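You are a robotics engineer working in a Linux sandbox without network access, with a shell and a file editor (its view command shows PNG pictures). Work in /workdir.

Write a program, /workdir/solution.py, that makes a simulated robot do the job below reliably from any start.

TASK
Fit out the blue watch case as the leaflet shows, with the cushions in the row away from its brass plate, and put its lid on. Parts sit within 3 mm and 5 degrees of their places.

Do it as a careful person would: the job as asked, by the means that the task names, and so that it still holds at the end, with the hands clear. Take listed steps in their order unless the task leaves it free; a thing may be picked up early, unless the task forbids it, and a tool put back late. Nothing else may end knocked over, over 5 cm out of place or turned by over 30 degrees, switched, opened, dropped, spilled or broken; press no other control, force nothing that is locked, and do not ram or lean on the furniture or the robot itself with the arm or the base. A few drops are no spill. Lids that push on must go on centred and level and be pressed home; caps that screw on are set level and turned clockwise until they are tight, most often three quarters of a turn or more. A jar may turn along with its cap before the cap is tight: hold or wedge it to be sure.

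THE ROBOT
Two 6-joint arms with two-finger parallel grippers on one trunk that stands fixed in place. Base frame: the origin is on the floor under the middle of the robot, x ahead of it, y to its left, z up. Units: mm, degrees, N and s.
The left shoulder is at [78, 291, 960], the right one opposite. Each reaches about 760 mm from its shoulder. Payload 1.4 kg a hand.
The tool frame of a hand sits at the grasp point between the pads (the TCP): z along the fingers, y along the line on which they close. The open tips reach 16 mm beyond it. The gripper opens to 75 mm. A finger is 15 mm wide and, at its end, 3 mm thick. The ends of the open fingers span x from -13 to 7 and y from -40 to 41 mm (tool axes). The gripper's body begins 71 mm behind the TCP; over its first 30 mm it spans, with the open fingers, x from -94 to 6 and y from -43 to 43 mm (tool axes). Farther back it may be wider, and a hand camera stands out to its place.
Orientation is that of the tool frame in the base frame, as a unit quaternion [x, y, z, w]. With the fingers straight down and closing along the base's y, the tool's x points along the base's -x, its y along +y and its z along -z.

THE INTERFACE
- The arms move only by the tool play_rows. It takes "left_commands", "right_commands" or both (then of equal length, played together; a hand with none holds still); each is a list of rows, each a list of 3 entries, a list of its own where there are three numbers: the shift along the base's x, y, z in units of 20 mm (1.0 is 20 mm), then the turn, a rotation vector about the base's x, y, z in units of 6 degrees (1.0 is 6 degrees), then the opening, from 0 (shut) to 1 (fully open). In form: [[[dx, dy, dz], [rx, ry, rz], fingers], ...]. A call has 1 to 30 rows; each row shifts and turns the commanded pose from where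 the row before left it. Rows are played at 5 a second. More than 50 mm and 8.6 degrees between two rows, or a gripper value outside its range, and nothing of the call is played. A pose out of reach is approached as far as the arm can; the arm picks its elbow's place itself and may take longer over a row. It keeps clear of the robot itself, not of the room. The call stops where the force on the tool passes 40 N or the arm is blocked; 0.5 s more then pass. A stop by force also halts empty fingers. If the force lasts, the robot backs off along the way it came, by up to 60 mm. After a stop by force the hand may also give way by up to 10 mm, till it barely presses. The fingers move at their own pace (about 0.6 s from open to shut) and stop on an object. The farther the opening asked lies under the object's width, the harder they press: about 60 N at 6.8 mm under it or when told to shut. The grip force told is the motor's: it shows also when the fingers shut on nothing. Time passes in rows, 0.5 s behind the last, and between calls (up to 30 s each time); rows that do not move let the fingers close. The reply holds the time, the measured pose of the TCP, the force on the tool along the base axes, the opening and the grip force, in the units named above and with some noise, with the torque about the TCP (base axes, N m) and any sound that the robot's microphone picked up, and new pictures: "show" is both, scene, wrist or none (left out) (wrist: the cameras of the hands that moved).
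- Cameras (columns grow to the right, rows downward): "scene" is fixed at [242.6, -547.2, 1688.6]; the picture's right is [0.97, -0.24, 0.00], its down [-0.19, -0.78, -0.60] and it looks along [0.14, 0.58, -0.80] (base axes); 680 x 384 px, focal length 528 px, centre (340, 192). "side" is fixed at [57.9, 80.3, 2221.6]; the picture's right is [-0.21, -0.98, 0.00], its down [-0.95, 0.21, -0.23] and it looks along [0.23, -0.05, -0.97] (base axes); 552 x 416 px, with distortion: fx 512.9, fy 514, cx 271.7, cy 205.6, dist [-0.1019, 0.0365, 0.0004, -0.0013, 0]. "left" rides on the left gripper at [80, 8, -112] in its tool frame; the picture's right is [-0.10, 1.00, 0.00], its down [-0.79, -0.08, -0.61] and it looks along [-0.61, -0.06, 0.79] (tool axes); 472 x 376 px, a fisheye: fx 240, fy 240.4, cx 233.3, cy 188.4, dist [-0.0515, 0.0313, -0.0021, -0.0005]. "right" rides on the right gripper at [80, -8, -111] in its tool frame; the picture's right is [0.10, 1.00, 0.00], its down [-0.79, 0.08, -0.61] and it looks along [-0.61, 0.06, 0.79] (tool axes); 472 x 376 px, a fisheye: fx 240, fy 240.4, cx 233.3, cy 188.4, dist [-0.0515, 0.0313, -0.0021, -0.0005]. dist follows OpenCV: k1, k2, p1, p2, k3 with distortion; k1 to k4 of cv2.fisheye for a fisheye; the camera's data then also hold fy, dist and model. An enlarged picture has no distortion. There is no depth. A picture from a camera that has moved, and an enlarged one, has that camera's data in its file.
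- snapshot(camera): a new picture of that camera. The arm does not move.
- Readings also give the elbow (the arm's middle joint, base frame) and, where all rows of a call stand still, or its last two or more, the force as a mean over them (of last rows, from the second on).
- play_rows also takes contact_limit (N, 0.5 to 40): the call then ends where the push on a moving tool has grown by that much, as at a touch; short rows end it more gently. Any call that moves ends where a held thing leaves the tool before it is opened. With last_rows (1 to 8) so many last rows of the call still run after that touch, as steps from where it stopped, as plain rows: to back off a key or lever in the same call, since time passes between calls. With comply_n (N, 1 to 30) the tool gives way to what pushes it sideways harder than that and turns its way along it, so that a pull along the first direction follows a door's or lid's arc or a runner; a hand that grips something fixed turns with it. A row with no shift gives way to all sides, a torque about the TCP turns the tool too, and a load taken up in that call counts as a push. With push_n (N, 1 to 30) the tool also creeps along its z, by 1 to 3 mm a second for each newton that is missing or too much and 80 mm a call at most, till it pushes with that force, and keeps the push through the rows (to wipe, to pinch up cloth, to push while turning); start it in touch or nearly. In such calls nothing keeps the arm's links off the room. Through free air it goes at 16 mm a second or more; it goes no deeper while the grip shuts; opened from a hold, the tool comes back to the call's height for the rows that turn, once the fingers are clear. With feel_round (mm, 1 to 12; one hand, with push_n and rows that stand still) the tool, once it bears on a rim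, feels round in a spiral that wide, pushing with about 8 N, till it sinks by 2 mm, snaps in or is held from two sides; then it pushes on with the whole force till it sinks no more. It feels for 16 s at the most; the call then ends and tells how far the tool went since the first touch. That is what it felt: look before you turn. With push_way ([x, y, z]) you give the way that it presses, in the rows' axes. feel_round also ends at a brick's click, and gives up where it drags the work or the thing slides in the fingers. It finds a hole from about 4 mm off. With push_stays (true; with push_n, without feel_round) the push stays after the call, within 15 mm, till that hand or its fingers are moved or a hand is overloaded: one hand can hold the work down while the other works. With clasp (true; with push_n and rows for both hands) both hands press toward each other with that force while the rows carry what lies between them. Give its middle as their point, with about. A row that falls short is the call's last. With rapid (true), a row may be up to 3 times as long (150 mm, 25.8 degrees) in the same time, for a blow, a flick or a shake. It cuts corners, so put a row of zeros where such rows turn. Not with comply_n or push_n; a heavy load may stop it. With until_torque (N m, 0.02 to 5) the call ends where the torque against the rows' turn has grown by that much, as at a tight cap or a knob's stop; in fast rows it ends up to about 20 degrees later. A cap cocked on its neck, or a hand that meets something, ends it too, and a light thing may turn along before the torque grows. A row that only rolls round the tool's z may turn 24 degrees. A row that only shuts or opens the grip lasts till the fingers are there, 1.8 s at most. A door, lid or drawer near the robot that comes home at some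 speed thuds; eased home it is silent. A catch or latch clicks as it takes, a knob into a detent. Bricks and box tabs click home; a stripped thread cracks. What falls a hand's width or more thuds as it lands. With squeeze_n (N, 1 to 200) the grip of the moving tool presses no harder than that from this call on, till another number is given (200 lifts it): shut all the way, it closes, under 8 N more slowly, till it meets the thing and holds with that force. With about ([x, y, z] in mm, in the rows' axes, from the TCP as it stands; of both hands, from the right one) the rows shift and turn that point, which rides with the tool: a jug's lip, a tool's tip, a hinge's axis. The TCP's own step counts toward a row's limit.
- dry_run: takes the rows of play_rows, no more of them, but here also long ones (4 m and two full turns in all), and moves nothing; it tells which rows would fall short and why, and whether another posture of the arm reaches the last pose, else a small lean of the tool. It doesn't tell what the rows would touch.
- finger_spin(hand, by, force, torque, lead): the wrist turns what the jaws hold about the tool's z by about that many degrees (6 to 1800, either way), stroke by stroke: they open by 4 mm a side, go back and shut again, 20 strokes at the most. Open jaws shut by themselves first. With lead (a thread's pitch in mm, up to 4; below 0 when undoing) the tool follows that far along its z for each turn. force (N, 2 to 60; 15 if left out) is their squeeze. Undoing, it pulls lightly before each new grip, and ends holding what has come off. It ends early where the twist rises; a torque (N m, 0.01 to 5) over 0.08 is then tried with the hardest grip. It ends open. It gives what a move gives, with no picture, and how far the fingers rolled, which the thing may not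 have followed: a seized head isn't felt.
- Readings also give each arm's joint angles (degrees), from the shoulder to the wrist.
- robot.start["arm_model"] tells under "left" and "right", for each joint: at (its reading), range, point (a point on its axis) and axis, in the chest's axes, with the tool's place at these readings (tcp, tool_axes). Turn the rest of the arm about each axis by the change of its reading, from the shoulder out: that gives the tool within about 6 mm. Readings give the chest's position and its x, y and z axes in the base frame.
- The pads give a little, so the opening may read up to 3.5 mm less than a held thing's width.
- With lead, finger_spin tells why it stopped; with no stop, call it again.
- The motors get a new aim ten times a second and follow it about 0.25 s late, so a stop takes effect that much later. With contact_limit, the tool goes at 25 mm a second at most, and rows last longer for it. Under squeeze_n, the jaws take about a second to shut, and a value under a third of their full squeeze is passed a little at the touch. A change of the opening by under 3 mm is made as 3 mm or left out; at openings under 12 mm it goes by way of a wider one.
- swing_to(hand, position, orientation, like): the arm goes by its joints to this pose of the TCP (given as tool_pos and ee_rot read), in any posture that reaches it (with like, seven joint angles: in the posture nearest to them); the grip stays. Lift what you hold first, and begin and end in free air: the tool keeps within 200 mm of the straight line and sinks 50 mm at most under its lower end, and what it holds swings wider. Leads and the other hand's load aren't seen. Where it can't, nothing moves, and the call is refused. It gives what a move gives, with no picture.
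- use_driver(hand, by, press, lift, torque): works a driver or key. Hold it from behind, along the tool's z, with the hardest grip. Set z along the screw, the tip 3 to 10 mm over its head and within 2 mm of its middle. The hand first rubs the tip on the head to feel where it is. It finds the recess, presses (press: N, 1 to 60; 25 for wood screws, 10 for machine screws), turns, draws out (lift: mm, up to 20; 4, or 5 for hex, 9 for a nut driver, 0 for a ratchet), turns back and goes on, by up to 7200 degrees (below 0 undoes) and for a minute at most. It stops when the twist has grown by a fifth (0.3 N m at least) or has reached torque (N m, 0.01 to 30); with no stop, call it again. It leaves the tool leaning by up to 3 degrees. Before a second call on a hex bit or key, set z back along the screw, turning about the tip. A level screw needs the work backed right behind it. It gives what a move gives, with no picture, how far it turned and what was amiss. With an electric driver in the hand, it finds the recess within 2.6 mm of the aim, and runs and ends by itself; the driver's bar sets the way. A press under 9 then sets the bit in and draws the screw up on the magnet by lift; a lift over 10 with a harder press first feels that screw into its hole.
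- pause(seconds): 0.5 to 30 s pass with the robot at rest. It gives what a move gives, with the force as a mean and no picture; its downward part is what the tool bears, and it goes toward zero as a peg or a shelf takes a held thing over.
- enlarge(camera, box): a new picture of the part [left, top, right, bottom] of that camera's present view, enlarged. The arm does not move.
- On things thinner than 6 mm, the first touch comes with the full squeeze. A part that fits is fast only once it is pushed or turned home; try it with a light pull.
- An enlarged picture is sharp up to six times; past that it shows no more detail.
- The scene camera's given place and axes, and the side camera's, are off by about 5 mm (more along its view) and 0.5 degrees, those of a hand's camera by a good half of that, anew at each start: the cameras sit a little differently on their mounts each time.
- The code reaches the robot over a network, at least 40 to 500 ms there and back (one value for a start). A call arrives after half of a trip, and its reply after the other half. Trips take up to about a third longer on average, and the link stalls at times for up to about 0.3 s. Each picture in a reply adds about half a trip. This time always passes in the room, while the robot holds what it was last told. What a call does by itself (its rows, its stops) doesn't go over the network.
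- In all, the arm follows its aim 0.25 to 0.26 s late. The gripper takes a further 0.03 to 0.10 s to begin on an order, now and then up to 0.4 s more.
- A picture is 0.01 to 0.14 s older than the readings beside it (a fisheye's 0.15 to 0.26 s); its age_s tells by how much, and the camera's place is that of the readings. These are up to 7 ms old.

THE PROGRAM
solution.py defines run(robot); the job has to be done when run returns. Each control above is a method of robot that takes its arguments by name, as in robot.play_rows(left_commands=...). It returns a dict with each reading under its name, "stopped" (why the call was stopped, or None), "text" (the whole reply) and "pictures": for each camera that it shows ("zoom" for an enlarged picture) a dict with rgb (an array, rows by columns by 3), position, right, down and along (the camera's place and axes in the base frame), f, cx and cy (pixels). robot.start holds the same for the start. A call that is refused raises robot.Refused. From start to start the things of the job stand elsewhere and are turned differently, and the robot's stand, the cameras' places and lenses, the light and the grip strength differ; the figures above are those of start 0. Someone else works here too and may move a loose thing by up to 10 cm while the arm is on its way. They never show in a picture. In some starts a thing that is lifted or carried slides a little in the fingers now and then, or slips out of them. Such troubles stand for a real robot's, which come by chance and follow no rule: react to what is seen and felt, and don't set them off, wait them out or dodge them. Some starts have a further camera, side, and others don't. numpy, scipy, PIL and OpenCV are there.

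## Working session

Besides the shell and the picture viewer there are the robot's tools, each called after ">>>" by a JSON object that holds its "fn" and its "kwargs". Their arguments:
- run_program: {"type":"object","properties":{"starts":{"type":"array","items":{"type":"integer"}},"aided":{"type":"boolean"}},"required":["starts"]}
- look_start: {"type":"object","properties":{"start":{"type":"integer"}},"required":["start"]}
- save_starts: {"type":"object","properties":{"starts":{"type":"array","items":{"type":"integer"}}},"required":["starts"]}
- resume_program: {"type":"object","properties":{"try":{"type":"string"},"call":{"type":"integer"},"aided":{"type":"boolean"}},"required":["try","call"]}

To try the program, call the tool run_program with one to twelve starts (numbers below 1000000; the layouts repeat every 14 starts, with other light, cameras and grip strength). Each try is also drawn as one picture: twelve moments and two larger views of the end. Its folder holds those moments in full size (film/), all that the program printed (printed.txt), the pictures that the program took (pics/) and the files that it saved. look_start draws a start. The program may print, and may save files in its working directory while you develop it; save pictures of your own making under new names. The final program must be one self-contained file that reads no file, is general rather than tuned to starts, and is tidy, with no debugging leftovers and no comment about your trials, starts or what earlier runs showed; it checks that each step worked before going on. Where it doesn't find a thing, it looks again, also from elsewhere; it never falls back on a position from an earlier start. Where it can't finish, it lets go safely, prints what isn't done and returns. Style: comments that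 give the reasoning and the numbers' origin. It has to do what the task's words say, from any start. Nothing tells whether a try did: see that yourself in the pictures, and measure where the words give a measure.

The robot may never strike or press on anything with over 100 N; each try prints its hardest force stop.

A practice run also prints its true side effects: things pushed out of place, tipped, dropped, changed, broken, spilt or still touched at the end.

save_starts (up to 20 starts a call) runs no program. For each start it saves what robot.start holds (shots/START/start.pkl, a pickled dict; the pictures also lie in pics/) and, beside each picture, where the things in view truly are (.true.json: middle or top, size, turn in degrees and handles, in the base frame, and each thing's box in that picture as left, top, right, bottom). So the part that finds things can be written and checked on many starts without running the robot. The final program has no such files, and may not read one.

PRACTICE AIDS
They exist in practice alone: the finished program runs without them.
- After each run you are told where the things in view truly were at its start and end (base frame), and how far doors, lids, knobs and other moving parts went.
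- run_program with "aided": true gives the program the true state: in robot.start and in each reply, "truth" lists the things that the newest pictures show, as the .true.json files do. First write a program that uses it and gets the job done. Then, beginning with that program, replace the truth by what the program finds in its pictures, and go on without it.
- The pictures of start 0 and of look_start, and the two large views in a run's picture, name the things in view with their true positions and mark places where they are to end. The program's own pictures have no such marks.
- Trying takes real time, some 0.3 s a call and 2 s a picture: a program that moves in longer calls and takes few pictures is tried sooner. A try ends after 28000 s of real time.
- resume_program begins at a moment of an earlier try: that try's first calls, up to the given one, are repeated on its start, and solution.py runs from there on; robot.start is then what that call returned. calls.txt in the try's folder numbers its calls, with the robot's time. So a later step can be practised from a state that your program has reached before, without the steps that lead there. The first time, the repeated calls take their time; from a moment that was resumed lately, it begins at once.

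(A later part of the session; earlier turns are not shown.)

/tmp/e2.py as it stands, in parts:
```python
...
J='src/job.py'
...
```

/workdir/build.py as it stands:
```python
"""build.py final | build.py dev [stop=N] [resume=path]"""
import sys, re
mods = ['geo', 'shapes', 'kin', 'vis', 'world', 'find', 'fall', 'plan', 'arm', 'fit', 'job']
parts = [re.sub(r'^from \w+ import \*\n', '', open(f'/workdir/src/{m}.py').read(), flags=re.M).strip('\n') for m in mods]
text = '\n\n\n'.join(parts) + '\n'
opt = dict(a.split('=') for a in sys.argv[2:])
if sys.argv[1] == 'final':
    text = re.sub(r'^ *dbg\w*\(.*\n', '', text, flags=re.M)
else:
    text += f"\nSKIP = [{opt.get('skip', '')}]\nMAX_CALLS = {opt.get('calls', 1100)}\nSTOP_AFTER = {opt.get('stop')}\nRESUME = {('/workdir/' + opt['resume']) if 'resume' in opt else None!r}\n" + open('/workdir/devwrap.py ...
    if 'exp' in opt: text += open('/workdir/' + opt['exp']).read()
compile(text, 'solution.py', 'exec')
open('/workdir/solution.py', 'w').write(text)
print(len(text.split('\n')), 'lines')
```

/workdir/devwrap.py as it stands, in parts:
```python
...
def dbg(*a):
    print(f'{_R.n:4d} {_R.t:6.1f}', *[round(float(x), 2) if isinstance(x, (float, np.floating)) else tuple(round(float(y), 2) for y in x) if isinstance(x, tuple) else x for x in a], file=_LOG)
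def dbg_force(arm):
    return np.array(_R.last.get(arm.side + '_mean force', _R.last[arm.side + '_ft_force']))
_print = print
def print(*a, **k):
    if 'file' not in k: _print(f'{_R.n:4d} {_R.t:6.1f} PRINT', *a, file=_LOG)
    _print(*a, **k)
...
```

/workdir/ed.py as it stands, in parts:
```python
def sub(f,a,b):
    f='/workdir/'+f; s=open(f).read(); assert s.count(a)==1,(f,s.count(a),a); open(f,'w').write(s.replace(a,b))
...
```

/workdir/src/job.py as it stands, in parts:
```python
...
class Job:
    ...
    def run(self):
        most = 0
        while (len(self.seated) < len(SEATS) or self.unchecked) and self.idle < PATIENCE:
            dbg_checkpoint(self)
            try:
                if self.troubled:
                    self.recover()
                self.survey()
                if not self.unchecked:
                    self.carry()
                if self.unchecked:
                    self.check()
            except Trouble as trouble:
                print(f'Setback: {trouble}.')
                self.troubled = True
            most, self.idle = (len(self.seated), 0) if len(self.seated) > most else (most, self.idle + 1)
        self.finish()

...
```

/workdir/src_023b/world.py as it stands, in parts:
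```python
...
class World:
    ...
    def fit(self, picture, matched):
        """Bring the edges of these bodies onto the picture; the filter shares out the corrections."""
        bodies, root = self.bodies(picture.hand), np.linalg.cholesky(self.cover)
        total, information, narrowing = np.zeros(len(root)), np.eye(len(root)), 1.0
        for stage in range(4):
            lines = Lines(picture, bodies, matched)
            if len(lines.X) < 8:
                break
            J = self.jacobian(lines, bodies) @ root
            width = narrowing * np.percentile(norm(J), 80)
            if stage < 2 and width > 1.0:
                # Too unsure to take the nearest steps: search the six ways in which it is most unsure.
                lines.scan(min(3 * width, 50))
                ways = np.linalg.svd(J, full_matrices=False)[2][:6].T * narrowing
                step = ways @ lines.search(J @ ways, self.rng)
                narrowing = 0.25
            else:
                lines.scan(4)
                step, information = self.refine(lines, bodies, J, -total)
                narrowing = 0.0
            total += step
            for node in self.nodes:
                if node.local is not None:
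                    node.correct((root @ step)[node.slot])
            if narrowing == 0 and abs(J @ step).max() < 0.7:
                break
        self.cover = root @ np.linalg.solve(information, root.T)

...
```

```bash
cd /workdir; cat > /tmp/e1.py <<'EOF'
from ed import *
sub('src/world.py', "ways = np.linalg.svd(J, full_matrices=False)[2][:6].T * narrowing", "ways = np.linalg.eigh(J.T @ J)[1][:, -6:] * narrowing")
sub('src/job.py', '''            except Trouble as trouble:
                print(f'Setback: {trouble}.')
                self.troubled = True
''', '''            except Exception as trouble:    # a refused call or a failed fit counts too: the hands must end safely
                print(f'Setback: {trouble}.')
                dbg_error(trouble)
                self.troubled = True
''')
sub('devwrap.py', "def dbg_force(arm):", "def dbg_error(e):\n    if not isinstance(e, Trouble): dbg('PRINT ERROR', traceback.format_exc()); _print('UNEXPECTED', repr(e))\ndef dbg_force(arm):")
EOF
PYTHONPATH=/workdir python3 /tmp/e1.py; python3 build.py dev calls=1500; for l in 10 13; do (timeout 500 python3 fake.py $l > /tmp/fk$l.out 2>&1 &) ; done; sleep 230; tail -n 3 /tmp/fake13/dbg.txt /tmp/fake10/dbg.txt
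```

```text
2181 lines
==> /tmp/fake13/dbg.txt <==
 555  711.7 grip error [-1.  -1.   1.5  0.2 -0.2  0.1] [0 0 0]
 558  713.1 gap 54.3 55 in hand [ 0.7  1.2  1.3  0.4 -0.   0.2]
 562  718.4   held [-0.   0.  -0.1  0.  -0.1  0. ] (1.0, 90.71) gap 54.3

==> /tmp/fake10/dbg.txt <==
 593  764.4 checkpoint 
 593  764.4 === MOVE coffer right lean 10 seat None cost 4.68 from [ 501.6 -148.5  740. ] to [449.5 -55.5 740. ] wall 227
 599  776.3 grip error [-2.9 -0.  -0.2 -0.5  0.3 -0. ] [0 0 0]
```

>>> {"fn": "run_program", "kwargs": {"starts": [18,19,23,24,26,27,29,31], "aided": false}}

```text
start 18: the program ran to its end; ended at 1290 s after 745 calls; force stops 0; side effects: none; picture: runs/024_start18/film.png
truly, at the start (base frame, mm): watch case middle [521.0, 208.0, 758.0], turned -101.0 degrees; long divider middle [367.0, 223.0, 762.0], turned -96.0 degrees; short divider middle [335.0, 226.0, 762.0], turned -96.0 degrees; short divider middle [303.0, 230.0, 762.0], turned -96.0 degrees; short divider middle [272.0, 233.0, 762.0], turned -96.0 degrees; watch cushion middle [472.0, -166.0, 761.0], turned 14.0 degrees; watch cushion middle [308.0, -23.0, 761.0], turned 1.0 degrees; watch cushion middle [580.0, -147.0, 761.0], turned -15.0 degrees; watch cushion middle [702.0, -46.0, 761.0], turned 158.0 degrees; ring roll middle [295.0, 68.0, 760.0], turned -151.0 degrees; ring roll middle [565.0, 13.0, 760.0], turned 92.0 degrees; ring roll middle [578.0, -59.0, 760.0], turned -11.0 degrees; cufflink pad middle [431.0, 17.0, 760.0], turned -13.0 degrees; stud coffer middle [432.0, -73.0, 761.0], turned -74.0 degrees; case lid middle [450.0, 498.0, 767.0], turned 151.0 degrees; divider holder middle [319.0, 228.0, 749.0], turned -96.0 degrees
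truly, at the end (base frame, mm): watch case middle [519.0, 211.0, 758.0], turned -102.0 degrees; long divider middle [520.0, 211.0, 760.0], turned -102.0 degrees; short divider middle [532.0, 270.0, 760.0], turned 168.0 degrees; short divider middle [519.0, 211.0, 760.0], turned 168.0 degrees; short divider middle [507.0, 152.0, 760.0], turned -12.0 degrees; watch cushion middle [555.0, 234.0, 767.0], turned 78.0 degrees; watch cushion middle [567.0, 293.0, 767.0], turned 78.0 degrees; watch cushion middle [543.0, 176.0, 767.0], turned 79.0 degrees; watch cushion middle [531.0, 117.0, 767.0], turned -102.0 degrees; ring roll middle [513.0, 323.0, 766.0], turned -102.0 degrees; ring roll middle [505.0, 288.0, 766.0], turned 78.0 degrees; ring roll middle [508.0, 306.0, 766.0], turned 78.0 degrees; cufflink pad middle [496.0, 247.0, 766.0], turned -12.0 degrees; stud coffer middle [472.0, 129.0, 767.0], turned -11.0 degrees; case lid middle [520.0, 211.0, 796.0], turned 78.0 degrees; divider holder middle [319.0, 228.0, 749.0], turned -97.0 degrees
Setback: stopped in row 2 (right hand): the held thing left the tool; the commanded pose is now the measured one.
Setback: the cushion has been moved.
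The case is fitted out and its lid is on.

start 19: the program ran to its end; ended at 2394 s after 1317 calls; force stops 0; side effects: none; picture: runs/024_start19/film.png
truly, at the start (base frame, mm): watch case middle [593.0, 111.0, 758.0], turned -89.0 degrees; long divider middle [483.0, 108.0, 762.0], turned -96.0 degrees; short divider middle [451.0, 112.0, 762.0], turned -96.0 degrees; short divider middle [419.0, 115.0, 762.0], turned -96.0 degrees; short divider middle [387.0, 118.0, 762.0], turned -96.0 degrees; watch cushion middle [546.0, -62.0, 761.0], turned -9.0 degrees; watch cushion middle [463.0, -127.0, 761.0], turned -143.0 degrees; watch cushion middle [675.0, -96.0, 761.0], turned 152.0 degrees; watch cushion middle [673.0, -191.0, 761.0], turned 176.0 degrees; ring roll middle [410.0, -247.0, 760.0], turned -41.0 degrees; ring roll middle [535.0, -138.0, 760.0], turned -13.0 degrees; ring roll middle [651.0, -268.0, 760.0], turned -65.0 degrees; cufflink pad middle [413.0, -40.0, 760.0], turned -153.0 degrees; stud coffer middle [491.0, -230.0, 761.0], turned 148.0 degrees; case lid middle [541.0, 409.0, 767.0], turned 29.0 degrees; divider holder middle [435.0, 113.0, 749.0], turned -96.0 degrees
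truly, at the end (base frame, mm): watch case middle [569.0, 150.0, 758.0], turned -80.0 degrees; long divider middle [570.0, 150.0, 760.0], turned -80.0 degrees; short divider middle [559.0, 209.0, 760.0], turned 10.0 degrees; short divider middle [570.0, 150.0, 760.0], turned 10.0 degrees; short divider middle [581.0, 91.0, 760.0], turned 10.0 degrees; watch cushion middle [594.0, 183.0, 767.0], turned -80.0 degrees; watch cushion middle [583.0, 244.0, 767.0], turned -80.0 degrees; watch cushion middle [615.0, 67.0, 767.0], turned 100.0 degrees; watch cushion middle [605.0, 125.0, 767.0], turned -80.0 degrees; ring roll middle [521.0, 252.0, 766.0], turned -80.0 degrees; ring roll middle [527.0, 216.0, 766.0], turned 100.0 degrees; ring roll middle [524.0, 234.0, 766.0], turned 100.0 degrees; cufflink pad middle [534.0, 175.0, 766.0], turned -170.0 degrees; stud coffer middle [557.0, 56.0, 767.0], turned 10.0 degrees; case lid middle [420.0, 101.0, 776.0], turned -72.0 degrees; thumb nut middle [450.0, 575.0, 747.0], turned -90.0 degrees
Setback: the cushion has been moved.
Setback: the case has been moved.
Setback: not found: case.
Setback: not found: case.
Setback: not found: case.
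Setback: not found: case.
Setback: not found: case.
Setback: not found: case.
Setback: not found: case.
Setback: not found: case.
Setback: not found: case.
The lid sits badly, and is taken out again.
Setback: stopped in row 16 (left hand): the held thing left the tool; the commanded pose is now the measured one.
The lid has slipped out of the hand.
Not in place: lid.

start 23: the program ran to its end; ended at 1406 s after 746 calls; force stops 0; side effects: none; picture: runs/024_start23/film.png
truly, at the start (base frame, mm): watch case middle [569.0, 21.0, 758.0], turned -94.0 degrees; long divider middle [423.0, 56.0, 762.0], turned -103.0 degrees; short divider middle [392.0, 63.0, 762.0], turned -103.0 degrees; short divider middle [361.0, 71.0, 762.0], turned -103.0 degrees; short divider middle [329.0, 78.0, 762.0], turned -103.0 degrees; watch cushion middle [479.0, -154.0, 761.0], turned -82.0 degrees; watch cushion middle [370.0, -341.0, 761.0], turned 172.0 degrees; watch cushion middle [621.0, -163.0, 761.0], turned 144.0 degrees; watch cushion middle [568.0, -253.0, 761.0], turned -85.0 degrees; ring roll middle [375.0, -182.0, 760.0], turned -78.0 degrees; ring roll middle [564.0, -346.0, 760.0], turned -30.0 degrees; ring roll middle [664.0, -342.0, 760.0], turned 129.0 degrees; cufflink pad middle [336.0, -96.0, 760.0], turned 18.0 degrees; stud coffer middle [370.0, -247.0, 761.0], turned -14.0 degrees; case lid middle [485.0, 311.0, 767.0], turned 22.0 degrees; thumb nut middle [400.0, 475.0, 747.0], turned -90.0 degrees
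truly, at the end (base frame, mm): watch case middle [517.0, 17.0, 758.0], turned -98.0 degrees; long divider middle [518.0, 17.0, 760.0], turned -98.0 degrees; short divider middle [527.0, 77.0, 760.0], turned -8.0 degrees; short divider middle [518.0, 17.0, 760.0], turned -8.0 degrees; short divider middle [510.0, -42.0, 760.0], turned 172.0 degrees; watch cushion middle [560.0, 102.0, 767.0], turned 82.0 degrees; watch cushion middle [552.0, 44.0, 767.0], turned -98.0 degrees; watch cushion middle [535.0, -76.0, 767.0], turned 83.0 degrees; watch cushion middle [544.0, -16.0, 767.0], turned -97.0 degrees; ring roll middle [504.0, 129.0, 766.0], turned 82.0 degrees; ring roll middle [499.0, 92.0, 766.0], turned -98.0 degrees; ring roll middle [502.0, 110.0, 766.0], turned 82.0 degrees; cufflink pad middle [493.0, 52.0, 766.0], turned -8.0 degrees; stud coffer middle [477.0, -67.0, 767.0], turned -98.0 degrees; case lid middle [519.0, 16.0, 796.0], turned -98.0 degrees; guide deck middle [550.0, 505.0, 748.0], turned 0.0 degrees
The case is fitted out and its lid is on.

start 24: the program ran to its end; ended at 1447 s after 768 calls; force stops 0; side effects: none; picture: runs/024_start24/film.png
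truly, at the start (base frame, mm): watch case middle [569.0, 110.0, 758.0], turned -91.0 degrees; long divider middle [436.0, 110.0, 762.0], turned -90.0 degrees; short divider middle [404.0, 110.0, 762.0], turned -90.0 degrees; short divider middle [372.0, 110.0, 762.0], turned -90.0 degrees; short divider middle [340.0, 110.0, 762.0], turned -90.0 degrees; watch cushion middle [553.0, -68.0, 761.0], turned -75.0 degrees; watch cushion middle [606.0, -261.0, 761.0], turned 53.0 degrees; watch cushion middle [625.0, -147.0, 761.0], turned 129.0 degrees; watch cushion middle [372.0, -252.0, 761.0], turned 74.0 degrees; ring roll middle [420.0, -135.0, 760.0], turned -68.0 degrees; ring roll middle [332.0, -67.0, 760.0], turned 116.0 degrees; ring roll middle [431.0, -60.0, 760.0], turned -144.0 degrees; cufflink pad middle [348.0, 229.0, 760.0], turned 121.0 degrees; stud coffer middle [501.0, -148.0, 761.0], turned -176.0 degrees; case lid middle [435.0, 377.0, 767.0], turned -10.0 degrees; divider holder middle [388.0, 110.0, 749.0], turned -90.0 degrees
truly, at the end (base frame, mm): watch case middle [535.0, 142.0, 758.0], turned -88.0 degrees; long divider middle [536.0, 142.0, 760.0], turned -88.0 degrees; short divider middle [535.0, 142.0, 760.0], turned 2.0 degrees; short divider middle [534.0, 202.0, 760.0], turned 2.0 degrees; short divider middle [537.0, 82.0, 760.0], turned 2.0 degrees; watch cushion middle [564.0, 172.0, 767.0], turned -88.0 degrees; watch cushion middle [566.0, 110.0, 767.0], turned -88.0 degrees; watch cushion middle [568.0, 54.0, 767.0], turned -89.0 degrees; watch cushion middle [563.0, 233.0, 767.0], turned -88.0 degrees; ring roll middle [503.0, 230.0, 766.0], turned 92.0 degrees; ring roll middle [503.0, 250.0, 766.0], turned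 -88.0 degrees; ring roll middle [504.0, 212.0, 766.0], turned -88.0 degrees; cufflink pad middle [505.0, 172.0, 766.0], turned 2.0 degrees; stud coffer middle [509.0, 51.0, 767.0], turned -88.0 degrees; case lid middle [536.0, 141.0, 796.0], turned -88.0 degrees; thumb nut middle [400.0, 575.0, 747.0], turned -90.0 degrees
The case is fitted out and its lid is on.

start 26: the program ran to its end; ended at 1584 s after 840 calls; force stops 0; side effects: none; picture: runs/024_start26/film.png
truly, at the start (base frame, mm): watch case middle [610.0, 57.0, 758.0], turned -88.0 degrees; long divider middle [460.0, 60.0, 762.0], turned -90.0 degrees; short divider middle [428.0, 61.0, 762.0], turned -90.0 degrees; short divider middle [396.0, 61.0, 762.0], turned -90.0 degrees; short divider middle [364.0, 61.0, 762.0], turned -90.0 degrees; watch cushion middle [522.0, -262.0, 761.0], turned -1.0 degrees; watch cushion middle [582.0, -151.0, 761.0], turned 51.0 degrees; watch cushion middle [682.0, -293.0, 761.0], turned -133.0 degrees; watch cushion middle [686.0, -176.0, 761.0], turned -4.0 degrees; ring roll middle [461.0, -314.0, 760.0], turned -6.0 degrees; ring roll middle [399.0, -71.0, 760.0], turned -109.0 degrees; ring roll middle [496.0, -206.0, 760.0], turned 99.0 degrees; cufflink pad middle [377.0, -149.0, 760.0], turned -16.0 degrees; stud coffer middle [394.0, -274.0, 761.0], turned 129.0 degrees; case lid middle [465.0, 338.0, 767.0], turned -100.0 degrees; divider holder middle [412.0, 61.0, 749.0], turned -90.0 degrees
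truly, at the end (base frame, mm): watch case middle [562.0, 64.0, 758.0], turned -86.0 degrees; long divider middle [563.0, 64.0, 760.0], turned -86.0 degrees; short divider middle [558.0, 124.0, 760.0], turned 4.0 degrees; short divider middle [563.0, 64.0, 760.0], turned 4.0 degrees; short divider middle [567.0, 4.0, 760.0], turned 4.0 degrees; watch cushion middle [585.0, 157.0, 767.0], turned 94.0 degrees; watch cushion middle [590.0, 96.0, 767.0], turned 94.0 degrees; watch cushion middle [599.0, -24.0, 767.0], turned -86.0 degrees; watch cushion middle [595.0, 37.0, 767.0], turned 94.0 degrees; ring roll middle [526.0, 152.0, 766.0], turned -86.0 degrees; ring roll middle [525.0, 170.0, 766.0], turned -86.0 degrees; ring roll middle [528.0, 133.0, 766.0], turned 94.0 degrees; cufflink pad middle [531.0, 93.0, 766.0], turned 4.0 degrees; stud coffer middle [540.0, -27.0, 767.0], turned 94.0 degrees; case lid middle [563.0, 64.0, 796.0], turned 94.0 degrees; thumb nut middle [450.0, 525.0, 747.0], turned -90.0 degrees
Setback: stopped in row 5 (left hand): the held thing left the tool; the commanded pose is now the measured one.
The roll has slipped out of the hand.
The case is fitted out and its lid is on.

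start 27: the program ran to its end; ended at 1232 s after 702 calls; force stops 0; side effects: none; picture: runs/024_start27/film.png
truly, at the start (base frame, mm): watch case middle [586.0, 71.0, 758.0], turned -93.0 degrees; long divider middle [464.0, 74.0, 762.0], turned -80.0 degrees; short divider middle [433.0, 69.0, 762.0], turned -80.0 degrees; short divider middle [401.0, 63.0, 762.0], turned -80.0 degrees; short divider middle [370.0, 57.0, 762.0], turned -80.0 degrees; watch cushion middle [675.0, -142.0, 761.0], turned -83.0 degrees; watch cushion middle [532.0, -318.0, 761.0], turned 71.0 degrees; watch cushion middle [401.0, -289.0, 761.0], turned 8.0 degrees; watch cushion middle [608.0, -218.0, 761.0], turned 80.0 degrees; ring roll middle [345.0, 281.0, 760.0], turned 160.0 degrees; ring roll middle [316.0, -239.0, 760.0], turned 53.0 degrees; ring roll middle [374.0, -50.0, 760.0], turned -62.0 degrees; cufflink pad middle [482.0, -141.0, 760.0], turned 3.0 degrees; stud coffer middle [395.0, -157.0, 761.0], turned -38.0 degrees; case lid middle [518.0, 357.0, 767.0], turned -45.0 degrees; divider holder middle [417.0, 66.0, 749.0], turned -80.0 degrees
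truly, at the end (base frame, mm): watch case middle [561.0, 83.0, 758.0], turned -83.0 degrees; long divider middle [562.0, 83.0, 760.0], turned -83.0 degrees; short divider middle [554.0, 143.0, 760.0], turned 7.0 degrees; short divider middle [561.0, 83.0, 760.0], turned 7.0 degrees; short divider middle [568.0, 24.0, 760.0], turned 7.0 degrees; watch cushion middle [601.0, -2.0, 767.0], turned -83.0 degrees; watch cushion middle [587.0, 117.0, 767.0], turned -83.0 degrees; watch cushion middle [580.0, 176.0, 767.0], turned -83.0 degrees; watch cushion middle [595.0, 56.0, 767.0], turned -83.0 degrees; ring roll middle [519.0, 188.0, 766.0], turned 97.0 degrees; ring roll middle [521.0, 169.0, 766.0], turned 97.0 degrees; ring roll middle [523.0, 151.0, 766.0], turned 97.0 degrees; cufflink pad middle [529.0, 110.0, 766.0], turned 97.0 degrees; stud coffer middle [542.0, -9.0, 767.0], turned 7.0 degrees; case lid middle [562.0, 82.0, 796.0], turned -83.0 degrees; thumb nut middle [400.0, 525.0, 747.0], turned -90.0 degrees
The case is fitted out and its lid is on.

start 29: the program ran to its end; ended at 1276 s after 793 calls; force stops 0; side effects: none; picture: runs/024_start29/film.png
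truly, at the start (base frame, mm): watch case middle [555.0, 133.0, 758.0], turned -96.0 degrees; long divider middle [406.0, 95.0, 762.0], turned -91.0 degrees; short divider middle [374.0, 95.0, 762.0], turned -91.0 degrees; short divider middle [343.0, 96.0, 762.0], turned -91.0 degrees; short divider middle [311.0, 96.0, 762.0], turned -91.0 degrees; watch cushion middle [348.0, -244.0, 761.0], turned 7.0 degrees; watch cushion middle [531.0, -88.0, 761.0], turned -9.0 degrees; watch cushion middle [523.0, -169.0, 761.0], turned 166.0 degrees; watch cushion middle [724.0, -149.0, 761.0], turned -91.0 degrees; ring roll middle [665.0, -83.0, 760.0], turned -83.0 degrees; ring roll middle [411.0, -256.0, 760.0], turned 12.0 degrees; ring roll middle [410.0, -141.0, 760.0], turned -6.0 degrees; cufflink pad middle [602.0, -174.0, 760.0], turned 0.0 degrees; stud coffer middle [351.0, -103.0, 761.0], turned -103.0 degrees; case lid middle [535.0, 413.0, 767.0], turned 86.0 degrees; divider holder middle [358.0, 95.0, 749.0], turned -91.0 degrees
truly, at the end (base frame, mm): watch case middle [517.0, 131.0, 758.0], turned -89.0 degrees; long divider middle [518.0, 131.0, 760.0], turned -89.0 degrees; short divider middle [517.0, 191.0, 760.0], turned 1.0 degrees; short divider middle [518.0, 131.0, 760.0], turned 1.0 degrees; short divider middle [519.0, 71.0, 760.0], turned 1.0 degrees; watch cushion middle [546.0, 221.0, 767.0], turned -89.0 degrees; watch cushion middle [548.0, 102.0, 767.0], turned -89.0 degrees; watch cushion middle [547.0, 161.0, 767.0], turned 91.0 degrees; watch cushion middle [550.0, 43.0, 767.0], turned 90.0 degrees; ring roll middle [487.0, 221.0, 766.0], turned -89.0 degrees; ring roll middle [487.0, 202.0, 766.0], turned -89.0 degrees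; ring roll middle [486.0, 239.0, 766.0], turned 91.0 degrees; cufflink pad middle [488.0, 161.0, 766.0], turned -89.0 degrees; stud coffer middle [491.0, 41.0, 767.0], turned -89.0 degrees; case lid middle [518.0, 130.0, 796.0], turned -89.0 degrees; thumb nut middle [400.0, 575.0, 747.0], turned -90.0 degrees
The case is fitted out and its lid is on.

start 31: the program ran to its end; ended at 1330 s after 796 calls; force stops 0; side effects: none; picture: runs/024_start31/film.png
truly, at the start (base frame, mm): watch case middle [564.0, 156.0, 758.0], turned -101.0 degrees; long divider middle [417.0, 134.0, 762.0], turned -97.0 degrees; short divider middle [385.0, 137.0, 762.0], turned -97.0 degrees; short divider middle [353.0, 141.0, 762.0], turned -97.0 degrees; short divider middle [322.0, 145.0, 762.0], turned -97.0 degrees; watch cushion middle [681.0, -65.0, 761.0], turned -58.0 degrees; watch cushion middle [361.0, -175.0, 761.0], turned 18.0 degrees; watch cushion middle [449.0, -136.0, 761.0], turned 130.0 degrees; watch cushion middle [705.0, -177.0, 761.0], turned -159.0 degrees; ring roll middle [579.0, -209.0, 760.0], turned -114.0 degrees; ring roll middle [577.0, -36.0, 760.0], turned -129.0 degrees; ring roll middle [604.0, -140.0, 760.0], turned 112.0 degrees; cufflink pad middle [345.0, 275.0, 760.0], turned -30.0 degrees; stud coffer middle [403.0, -50.0, 761.0], turned 72.0 degrees; case lid middle [470.0, 421.0, 767.0], turned -8.0 degrees; divider holder middle [369.0, 139.0, 749.0], turned -97.0 degrees
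truly, at the end (base frame, mm): watch case middle [528.0, 170.0, 758.0], turned -95.0 degrees; long divider middle [528.0, 170.0, 760.0], turned -95.0 degrees; short divider middle [523.0, 111.0, 760.0], turned -5.0 degrees; watch cushion middle [556.0, 137.0, 767.0], turned -96.0 degrees; watch cushion middle [566.0, 257.0, 767.0], turned 85.0 degrees; watch cushion middle [561.0, 197.0, 767.0], turned -96.0 degrees; watch cushion middle [551.0, 78.0, 767.0], turned -95.0 degrees; ring roll middle [506.0, 244.0, 766.0], turned -95.0 degrees; ring roll middle [509.0, 281.0, 766.0], turned -95.0 degrees; ring roll middle [508.0, 262.0, 766.0], turned -95.0 degrees; cufflink pad middle [502.0, 203.0, 766.0], turned -95.0 degrees; stud coffer middle [491.0, 83.0, 767.0], turned 85.0 degrees; case lid middle [529.0, 169.0, 796.0], turned -95.0 degrees; thumb nut middle [400.0, 625.0, 747.0], turned -90.0 degrees; thumb nut middle [400.0, 685.0, 747.0], turned -90.0 degrees; divider holder middle [369.0, 139.0, 749.0], turned -97.0 degrees
The cushion sits badly, and is taken out again.
The case is fitted out and its lid is on.
```

```bash
cd /workdir; cat lg.py; grep -n -E "PRINT|MOVE|lost|search|STOPPED|SOUND|refit TAKEN|overturn" runs/024_start19/dbg.txt | cut -c1-190 | tail -75
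```

```text
import sys,re
d,a,b=sys.argv[1],int(sys.argv[2]),int(sys.argv[3])
for l in open(f'/workdir/runs/{d}/dbg.txt'):
    w=l.split()
    if w and w[0].isdigit() and a<=int(w[0])<=b and 'checkpoint' not in l and (len(sys.argv)<5 or re.search(sys.argv[4],l)):
        l=re.sub(r'np.float64\(([^)]*)\)',lambda m:m.group(1)[:4],l); l=re.sub(r' +',' ',' '.join(l.split(None,2)[::2]).strip()).replace('[ ','[').replace(' ]',']').replace(', ',',')
        print(l[:170])
4:  18   35.5 === MOVE case left lean 10 seat None cost -16.08 from [583.2 109.8 740. ] to [570.7 148.5 740. ] wall 54
12:  32   61.8 === MOVE long divider left lean 28 seat 0 cost 2.09 from [470.8 108.6 747.8] to [0. 0. 6.] wall 88
70:  99  177.8 === MOVE short divider left lean 28 seat 1 cost 0.53 from [438.9 111.6 748.3] to [-60.   0.   6.] wall 249
103: 145  254.4 === MOVE short divider left lean 28 seat 2 cost 0.53 from [407.5 114.3 748.4] to [0. 0. 6.] wall 349
137: 192  337.1 === MOVE short divider left lean 35 seat 3 cost 1.09 from [375.2 116.8 748.4] to [60.  0.  6.] wall 477
203: 276  496.5 === MOVE cushion left lean 28 seat 4 cost 1.92 from [ 450.4 -129.3  740. ] to [-90.  30.   6.] wall 721
227: 311  552.1 === MOVE cushion right lean 28 seat None cost 3.75 from [533.8 -64.1 739.6] to [507.6 -47.4 740. ] wall 803
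233: 330  588.7 === MOVE cushion left lean 28 seat 5 cost 1.4 from [512.2 -44.8 740. ] to [-30.  30.   6.] wall 851
256: 365  647.9 === MOVE cushion right lean 35 seat None cost 4.9 from [ 663.1 -195.9  739.3] to [515.2 -37.5 740. ] wall 940
262: 384  682.2 === MOVE cushion left lean 28 seat 6 cost 1.42 from [514.2 -35.8 740. ] to [30. 30.  6.] wall 990
264: 388  693.4 lost cushion [514.3 -35.9 740. ]
265: 388  693.4 PRINT Setback: the cushion has been moved.
267: 397  710.9 === MOVE cushion right lean 28 seat None cost 4.07 from [571.  -68.6 739.9] to [515.  -48.4 740. ] wall 1020
273: 416  740.6 === MOVE cushion left lean 28 seat 6 cost 1.41 from [512.5 -47.  740. ] to [30. 30.  6.] wall 1058
296: 452  800.9 === MOVE cushion right lean 54 seat None cost 7.61 from [666.2 -98.4 739.2] to [487.2 -39.1 740. ] wall 1132
302: 472  837.4 === MOVE cushion left lean 35 seat 7 cost 3.27 from [492.6 -34.4 740. ] to [90. 30.  6.] wall 1176
325: 508  897.3 === MOVE roll right lean 20 seat None cost 3.79 from [ 397.6 -252.7  741.4] to [420.3  33.9 740. ] wall 1256
331: 528  932.2 === MOVE roll left lean 20 seat 8 cost 1.01 from [419.   32.9 740. ] to [-108.6  -30.     6. ] wall 1296
360: 569 1004.3 === MOVE roll right lean 20 seat None cost 3.52 from [ 525.1 -141.5  740.3] to [484.5 -19.8 740. ] wall 1398
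366: 588 1037.7 === MOVE roll left lean 20 seat 9 cost 0.88 from [482.3 -17.  740. ] to [-71.4 -30.    6. ] wall 1443
395: 629 1109.9 === MOVE roll right lean 35 seat None cost 5.64 from [ 640.9 -273.   739.9] to [455.4   7.5 740. ] wall 1551
401: 648 1144.0 === MOVE roll left lean 20 seat 10 cost 2.38 from [453.5   6.4 740. ] to [-90. -30.   6.] wall 1595
404: 661 1172.1 refit TAKEN roll 28 (0.39, 53.08) (0.56, 54.72) [ 2.   0.   5.5 -0.  -0.3  0.1]
428: 686 1213.7 === MOVE pad left lean 20 seat 11 cost 1.88 from [401.3 -41.9 741.1] to [-30. -30.   6.] wall 1722
458: 727 1283.1 === MOVE coffer right lean 10 seat None cost 4.83 from [ 481.1 -233.8  741.4] to [ 400.2 -145.9  740. ] wall 1830
464: 746 1319.2 === MOVE coffer left lean 28 seat 12 cost 2.53 from [ 398.6 -144.9  740. ] to [ 90. -30.   6.] wall 1871
498: 792 1401.7 === MOVE lid left lean 42 seat 13 cost 2.51 from [528.4 407.9 739.3] to [ 0.  0. 29.] wall 1993
501: 804 1421.8 refit TAKEN lid 27 (0.56, 162.0) (0.75, 158.46) [ 4.2 -0.3  4.2  0.2  0.4 -0.2]
526: 838 1476.8 lost case [564.7 146.2 739.3]
527: 838 1476.8 PRINT Setback: the case has been moved.
529: 885 1565.2 PRINT Setback: not found: case.
531: 931 1652.5 PRINT Setback: not found: case.
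533: 975 1735.1 PRINT Setback: not found: case.
535:1022 1822.7 PRINT Setback: not found: case.
537:1067 1908.9 PRINT Setback: not found: case.
539:1112 1994.3 PRINT Setback: not found: case.
541:1156 2078.1 PRINT Setback: not found: case.
543:1200 2161.9 PRINT Setback: not found: case.
546:1235 2229.5 lost case [567.2 146.  740. ]
547:1244 2247.8 PRINT Setback: not found: case.
550:1263 2288.1 lost case [569.  145.6 740. ]
552:1284 2335.2 PRINT The lid sits badly, and is taken out again.
554:1284 2335.2 === MOVE lid left lean 42 seat None cost 7.51 from [567.3 139.4 773.1] to [465.9 -69.3 740. ] wall 3119
561:1303 2367.8 refit TAKEN case 3 (0.55, 224.77) (0.86, 238.22) [-0.5  0.8  0.1  0.1  0.3  6.4]
563:1303 2367.8 === MOVE lid left lean 35 seat 13 cost 1.09 from [468.2 -69.9 740. ] to [ 0.  0. 29.] wall 3157
566:1313 2385.2 STOPPED stopped in row 16 (left hand): the held thing left the tool; the commanded pose is now the measured one
567:1313 2385.2 PRINT Setback: stopped in row 16 (left hand): the held thing left the tool; the commanded pose is now the measured one.
568:1314 2386.3 PRINT The lid has slipped out of the hand.
569:1317 2393.4 PRINT Not in place: lid.
```

View /workdir/runs/024_start19/film.png

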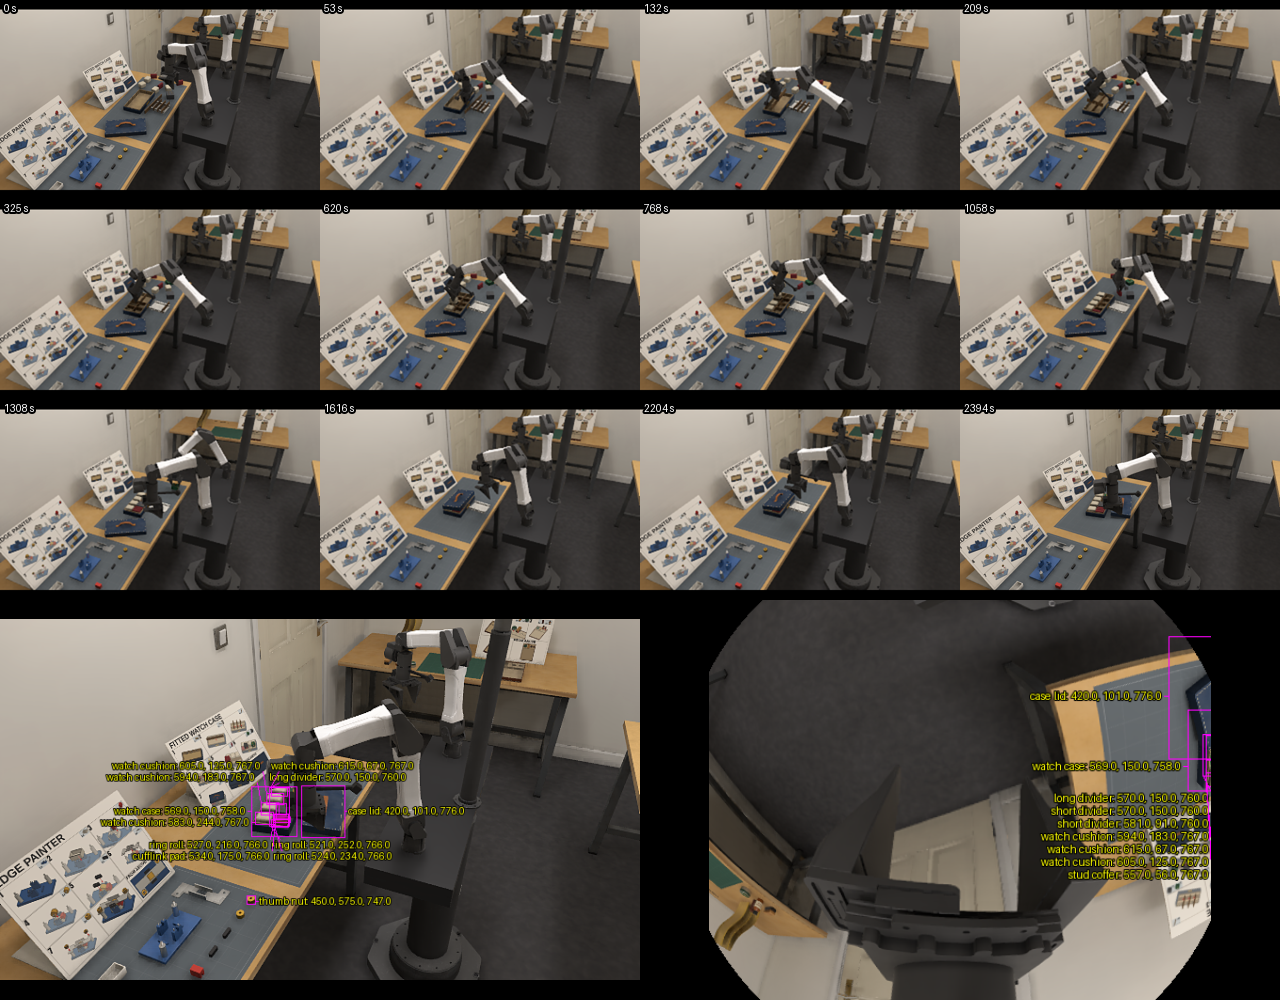

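```bash
cd /workdir; python3 lg.py 024_start19 790 845; python3 lg.py 024_start19 1225 1320; ls runs/024_start19/o08[0-6]*.jpg; cat ut.py
```

```text
792 seated cushion [-0.5 -0.4 -0.4 2.1 0.1 -1.] 0.72 35.03
792 seated cushion [0.9 -0.2 -0.7 2. 0.2 0.] 0.91 25.92
792 seated cushion [0.2 0.1 -0.8 2.4 -0.1 -0.1] 0.95 29.24
792 seated cushion [0.1 -0.3 -0.8 1.1 -0.1 -0.1] 0.91 23.65
792 === MOVE lid left lean 42 seat 13 cost 2.51 from [528.4 407.9 739.3] to [0. 0. 29.] wall 1993
797 grip error [-1.2 0.9 2. 0.1 -0. 0.] [0.9 -0. 0.]
800 gap 16.0 16 in hand [2.5 0.3 2. -0.3 0.4 0.1]
804 refit TAKEN lid 27 (0.56,162.0) (0.75,158.46) [4.2 -0.3 4.2 0.2 0.4 -0.2]
804 held [4.3 -0.3 4.1 0.1 0.4 -0.3] (0.75,158.46) gap 16.0
809 held [0.1 -0.1 -0. 0. 0. -0.] (0.75,158.21) gap 16.0
810 step (45.0,3.5,1.0) h 45.3 61.6 R 0.6 [0.36,0.03,-0.02] low [-0.2 -1.1] high [-0. -1.4]
811 step (42.0,3.5,1.0) h 44.2 60.0 R 0.5 [0.23,0.03,-0.01] low [-0.8 -1.1] high [-0.8 -1.]
812 step (39.0,3.5,1.0) h 42.9 60.4 R 0.9 [0.55,0.04,-0.01] low [-0.1 0.8] high [-0. 0.4]
813 step (36.0,3.5,1.0) h 39.3 56.7 R 0.9 [0.71,0.02,-0.02] low [-0.3 1.5] high [0.1 0.5]
814 step (33.0,3.5,1.0) h 32.3 49.4 R 0.9 [0.48,0.03,-0.05] low [-0.1 0.2] high [-0.2 0.3]
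815 step (30.0,3.5,1.0) h 30.8 48.0 R 1.0 [0.57,0.03,-0.05] low [0. 0.7] high [0.1 0.5]
815 dip True 30.84 [0. 0.] 3.5
816 step (30.0,1.62,1.0) h 30.0 46.6 R 0.6 [0.35,0.03,-0.02] low [-0.2 0.7] high [-0.4 1.1]
817 step (30.0,-0.25,1.0) h 30.0 46.3 R 0.6 [0.4,-0.02,-0.02] low [-0. 0.2] high [-0.6 1.4]
818 step (30.0,-2.12,1.0) h 29.6 44.5 R 0.5 [0.32,0.02,-0.01] low [-0.9 -1.5] high [-1.5 -0.2]
819 step (30.0,-4.0,1.0) h 29.8 44.5 R 0.5 [0.2,0.03,0.03] low [-1.6 -1.3] high [-2. -0.3]
821 held [0.1 -0. -0.1 0. 0. -0.] (0.74,154.3) gap 16.0
823 step (29.75,-4.0,0.83) h 29.7 42.8 R 2.1 [1.08,0.11,0.06] low [-1.2 -1.8] high [-2.5 0.6]
824 step (29.5,-4.0,0.67) h 30.0 41.8 R 0.6 [0.47,0.02,0.0] low [0.9 1.6] high [1.3 0.7]
825 step (29.25,-4.0,0.5) h 30.2 39.0 R 1.5 [0.52,0.12,0.04] low [1. 2.1] high [1.5 1.2]
826 step (29.0,-4.0,0.33) h 30.1 37.6 R 0.9 [0.77,0.01,0.01] low [1.4 2.] high [2.3 0.2]
827 step (28.75,-4.0,0.17) h 29.9 34.5 R 3.1 [1.59,0.17,0.08] low [1.1 2.1] high [1.8 0.7]
828 step (28.5,-4.0,0.0) h 29.5 32.0 R 2.8 [1.5,0.14,0.07] low [1. 1.9] high [1. 1.8]
828 level False 32.03 [0. 0.] -4
829 step (26.25,-2.67,0.0) h 28.5 30.0 R 4.7 [3.02,0.1,0.18] low [1.9 3.] high [1.7 3.2]
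829 sink 0.0 4.67 [4.5 5.8 0.2 0.4 -0.1 0.1]
838 refit no case 88 (0.34,286.84) (0.36,284.86) [0. 0.5 -0. 0. -0.1 -0.1]
838 lost case [564.7 146.2 739.3]
838 PRINT Setback: the case has been moved.
1235 refit no case 0 (0.53,74.61) (0.6,79.89) [-5.6 -0.2 0. 0. 0.1 -3.6]
1235 lost case [567.2 146. 740.]
1244 PRINT Setback: not found: case.
1263 refit no case 0 (0.59,100.58) (0.58,108.8) [-0.4 0.2 0. 0. 0.1 -0.3]
1263 lost case [569. 145.6 740.]
1284 seated lid [5.6 5.1 4.2 -9. 3.6 0.5] 0.88 205.73
1284 PRINT The lid sits badly,and is taken out again.
1284 === MOVE lid left lean 42 seat None cost 7.51 from [567.3 139.4 773.1] to [465.9 -69.3 740.] wall 3119
1289 grip error [0.9 -0.4 4.9 -0.3 -0.4 -0.2] [-0.2 -0. 0.]
1292 refit no case 3 (0.61,222.68) (0.67,218.61) [0.1 -0.6 -0.1 -0.2 -0. 0.1]
1292 gap 16.0 22 in hand [3.5 -3.6 5. -2.9 6. -16.5]
1297 held [-0.5 -0.1 0.7 0.1 -0.2 -0.1] (0.7,207.6) gap 16.0
1297 refit no case 3 (0.49,190.85) (0.57,186.75) [0.3 -3.4 0. 0. 0. 4.4]
1299 put down at [5. -4.2 2.4 -0.4 -0.8 14.3]
1303 refit TAKEN case 3 (0.55,224.77) (0.86,238.22) [-0.5 0.8 0.1 0.1 0.3 6.4]
1303 === MOVE lid left lean 35 seat 13 cost 1.09 from [468.2 -69.9 740.] to [0. 0. 29.] wall 3157
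1308 grip error [-0.7 0.3 1.4 0. 0.4 0.2] [1.2 0. 0.]
1311 gap 16.0 16 in hand [1.5 0.1 0. -0.1 -0.3 0.2]
1313 STOPPED stopped in row 16 (left hand): the held thing left the tool; the commanded pose is now the measured one
1313 PRINT Setback: stopped in row 16 (left hand): the held thing left the tool; the commanded pose is now the measured one.
1314 PRINT The lid has slipped out of the hand.
1317 PRINT Not in place: lid.
1317 END wall 3186
runs/024_start19/o0800.jpg
runs/024_start19/o0804.jpg
runs/024_start19/o0809.jpg
runs/024_start19/o0821.jpg
runs/024_start19/o0834.jpg
runs/024_start19/o0838.jpg
runs/024_start19/o0845.jpg
runs/024_start19/o0849.jpg
runs/024_start19/o0852.jpg
runs/024_start19/o0857.jpg
runs/024_start19/o0861.jpg
runs/024_start19/o0864.jpg
runs/024_start19/o0868.jpg
import numpy as np, cv2
def mont(ims, cols):
    h=max(i.shape[0] for i in ims); w=max(i.shape[1] for i in ims)
    rows=(len(ims)+cols-1)//cols
    M=np.zeros((rows*h,cols*w,3),np.uint8)
    for k,i in enumerate(ims):
        if i.ndim==2: i=cv2.cvtColor(i,cv2.COLOR_GRAY2BGR)
        M[(k//cols)*h:(k//cols)*h+i.shape[0],(k%cols)*w:(k%cols)*w+i.shape[1]]=i
    return M
if __name__=='__main__':
    import sys
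    out,cols,scale=sys.argv[1],int(sys.argv[2]),float(sys.argv[3])
    ims=[]
    for f in sys.argv[4:]:
        im=cv2.resize(cv2.imread(f),None,fx=scale,fy=scale,interpolation=cv2.INTER_CUBIC if scale>1 else cv2.INTER_AREA)
        cv2.putText(im,f.split('/')[-1][:-4],(3,14),0,0.5,(0,255,255),1)
        ims.append(im)
    cv2.imwrite(out,mont(ims,cols))
```

```bash
cd /workdir; d=runs/024_start19; python3 ut.py v/a.png 3 0.6 $d/o0800.jpg $d/o0804.jpg $d/o0809.jpg $d/o0821.jpg $d/o0834.jpg $d/o0838.jpg
```

```text
(no output)
```

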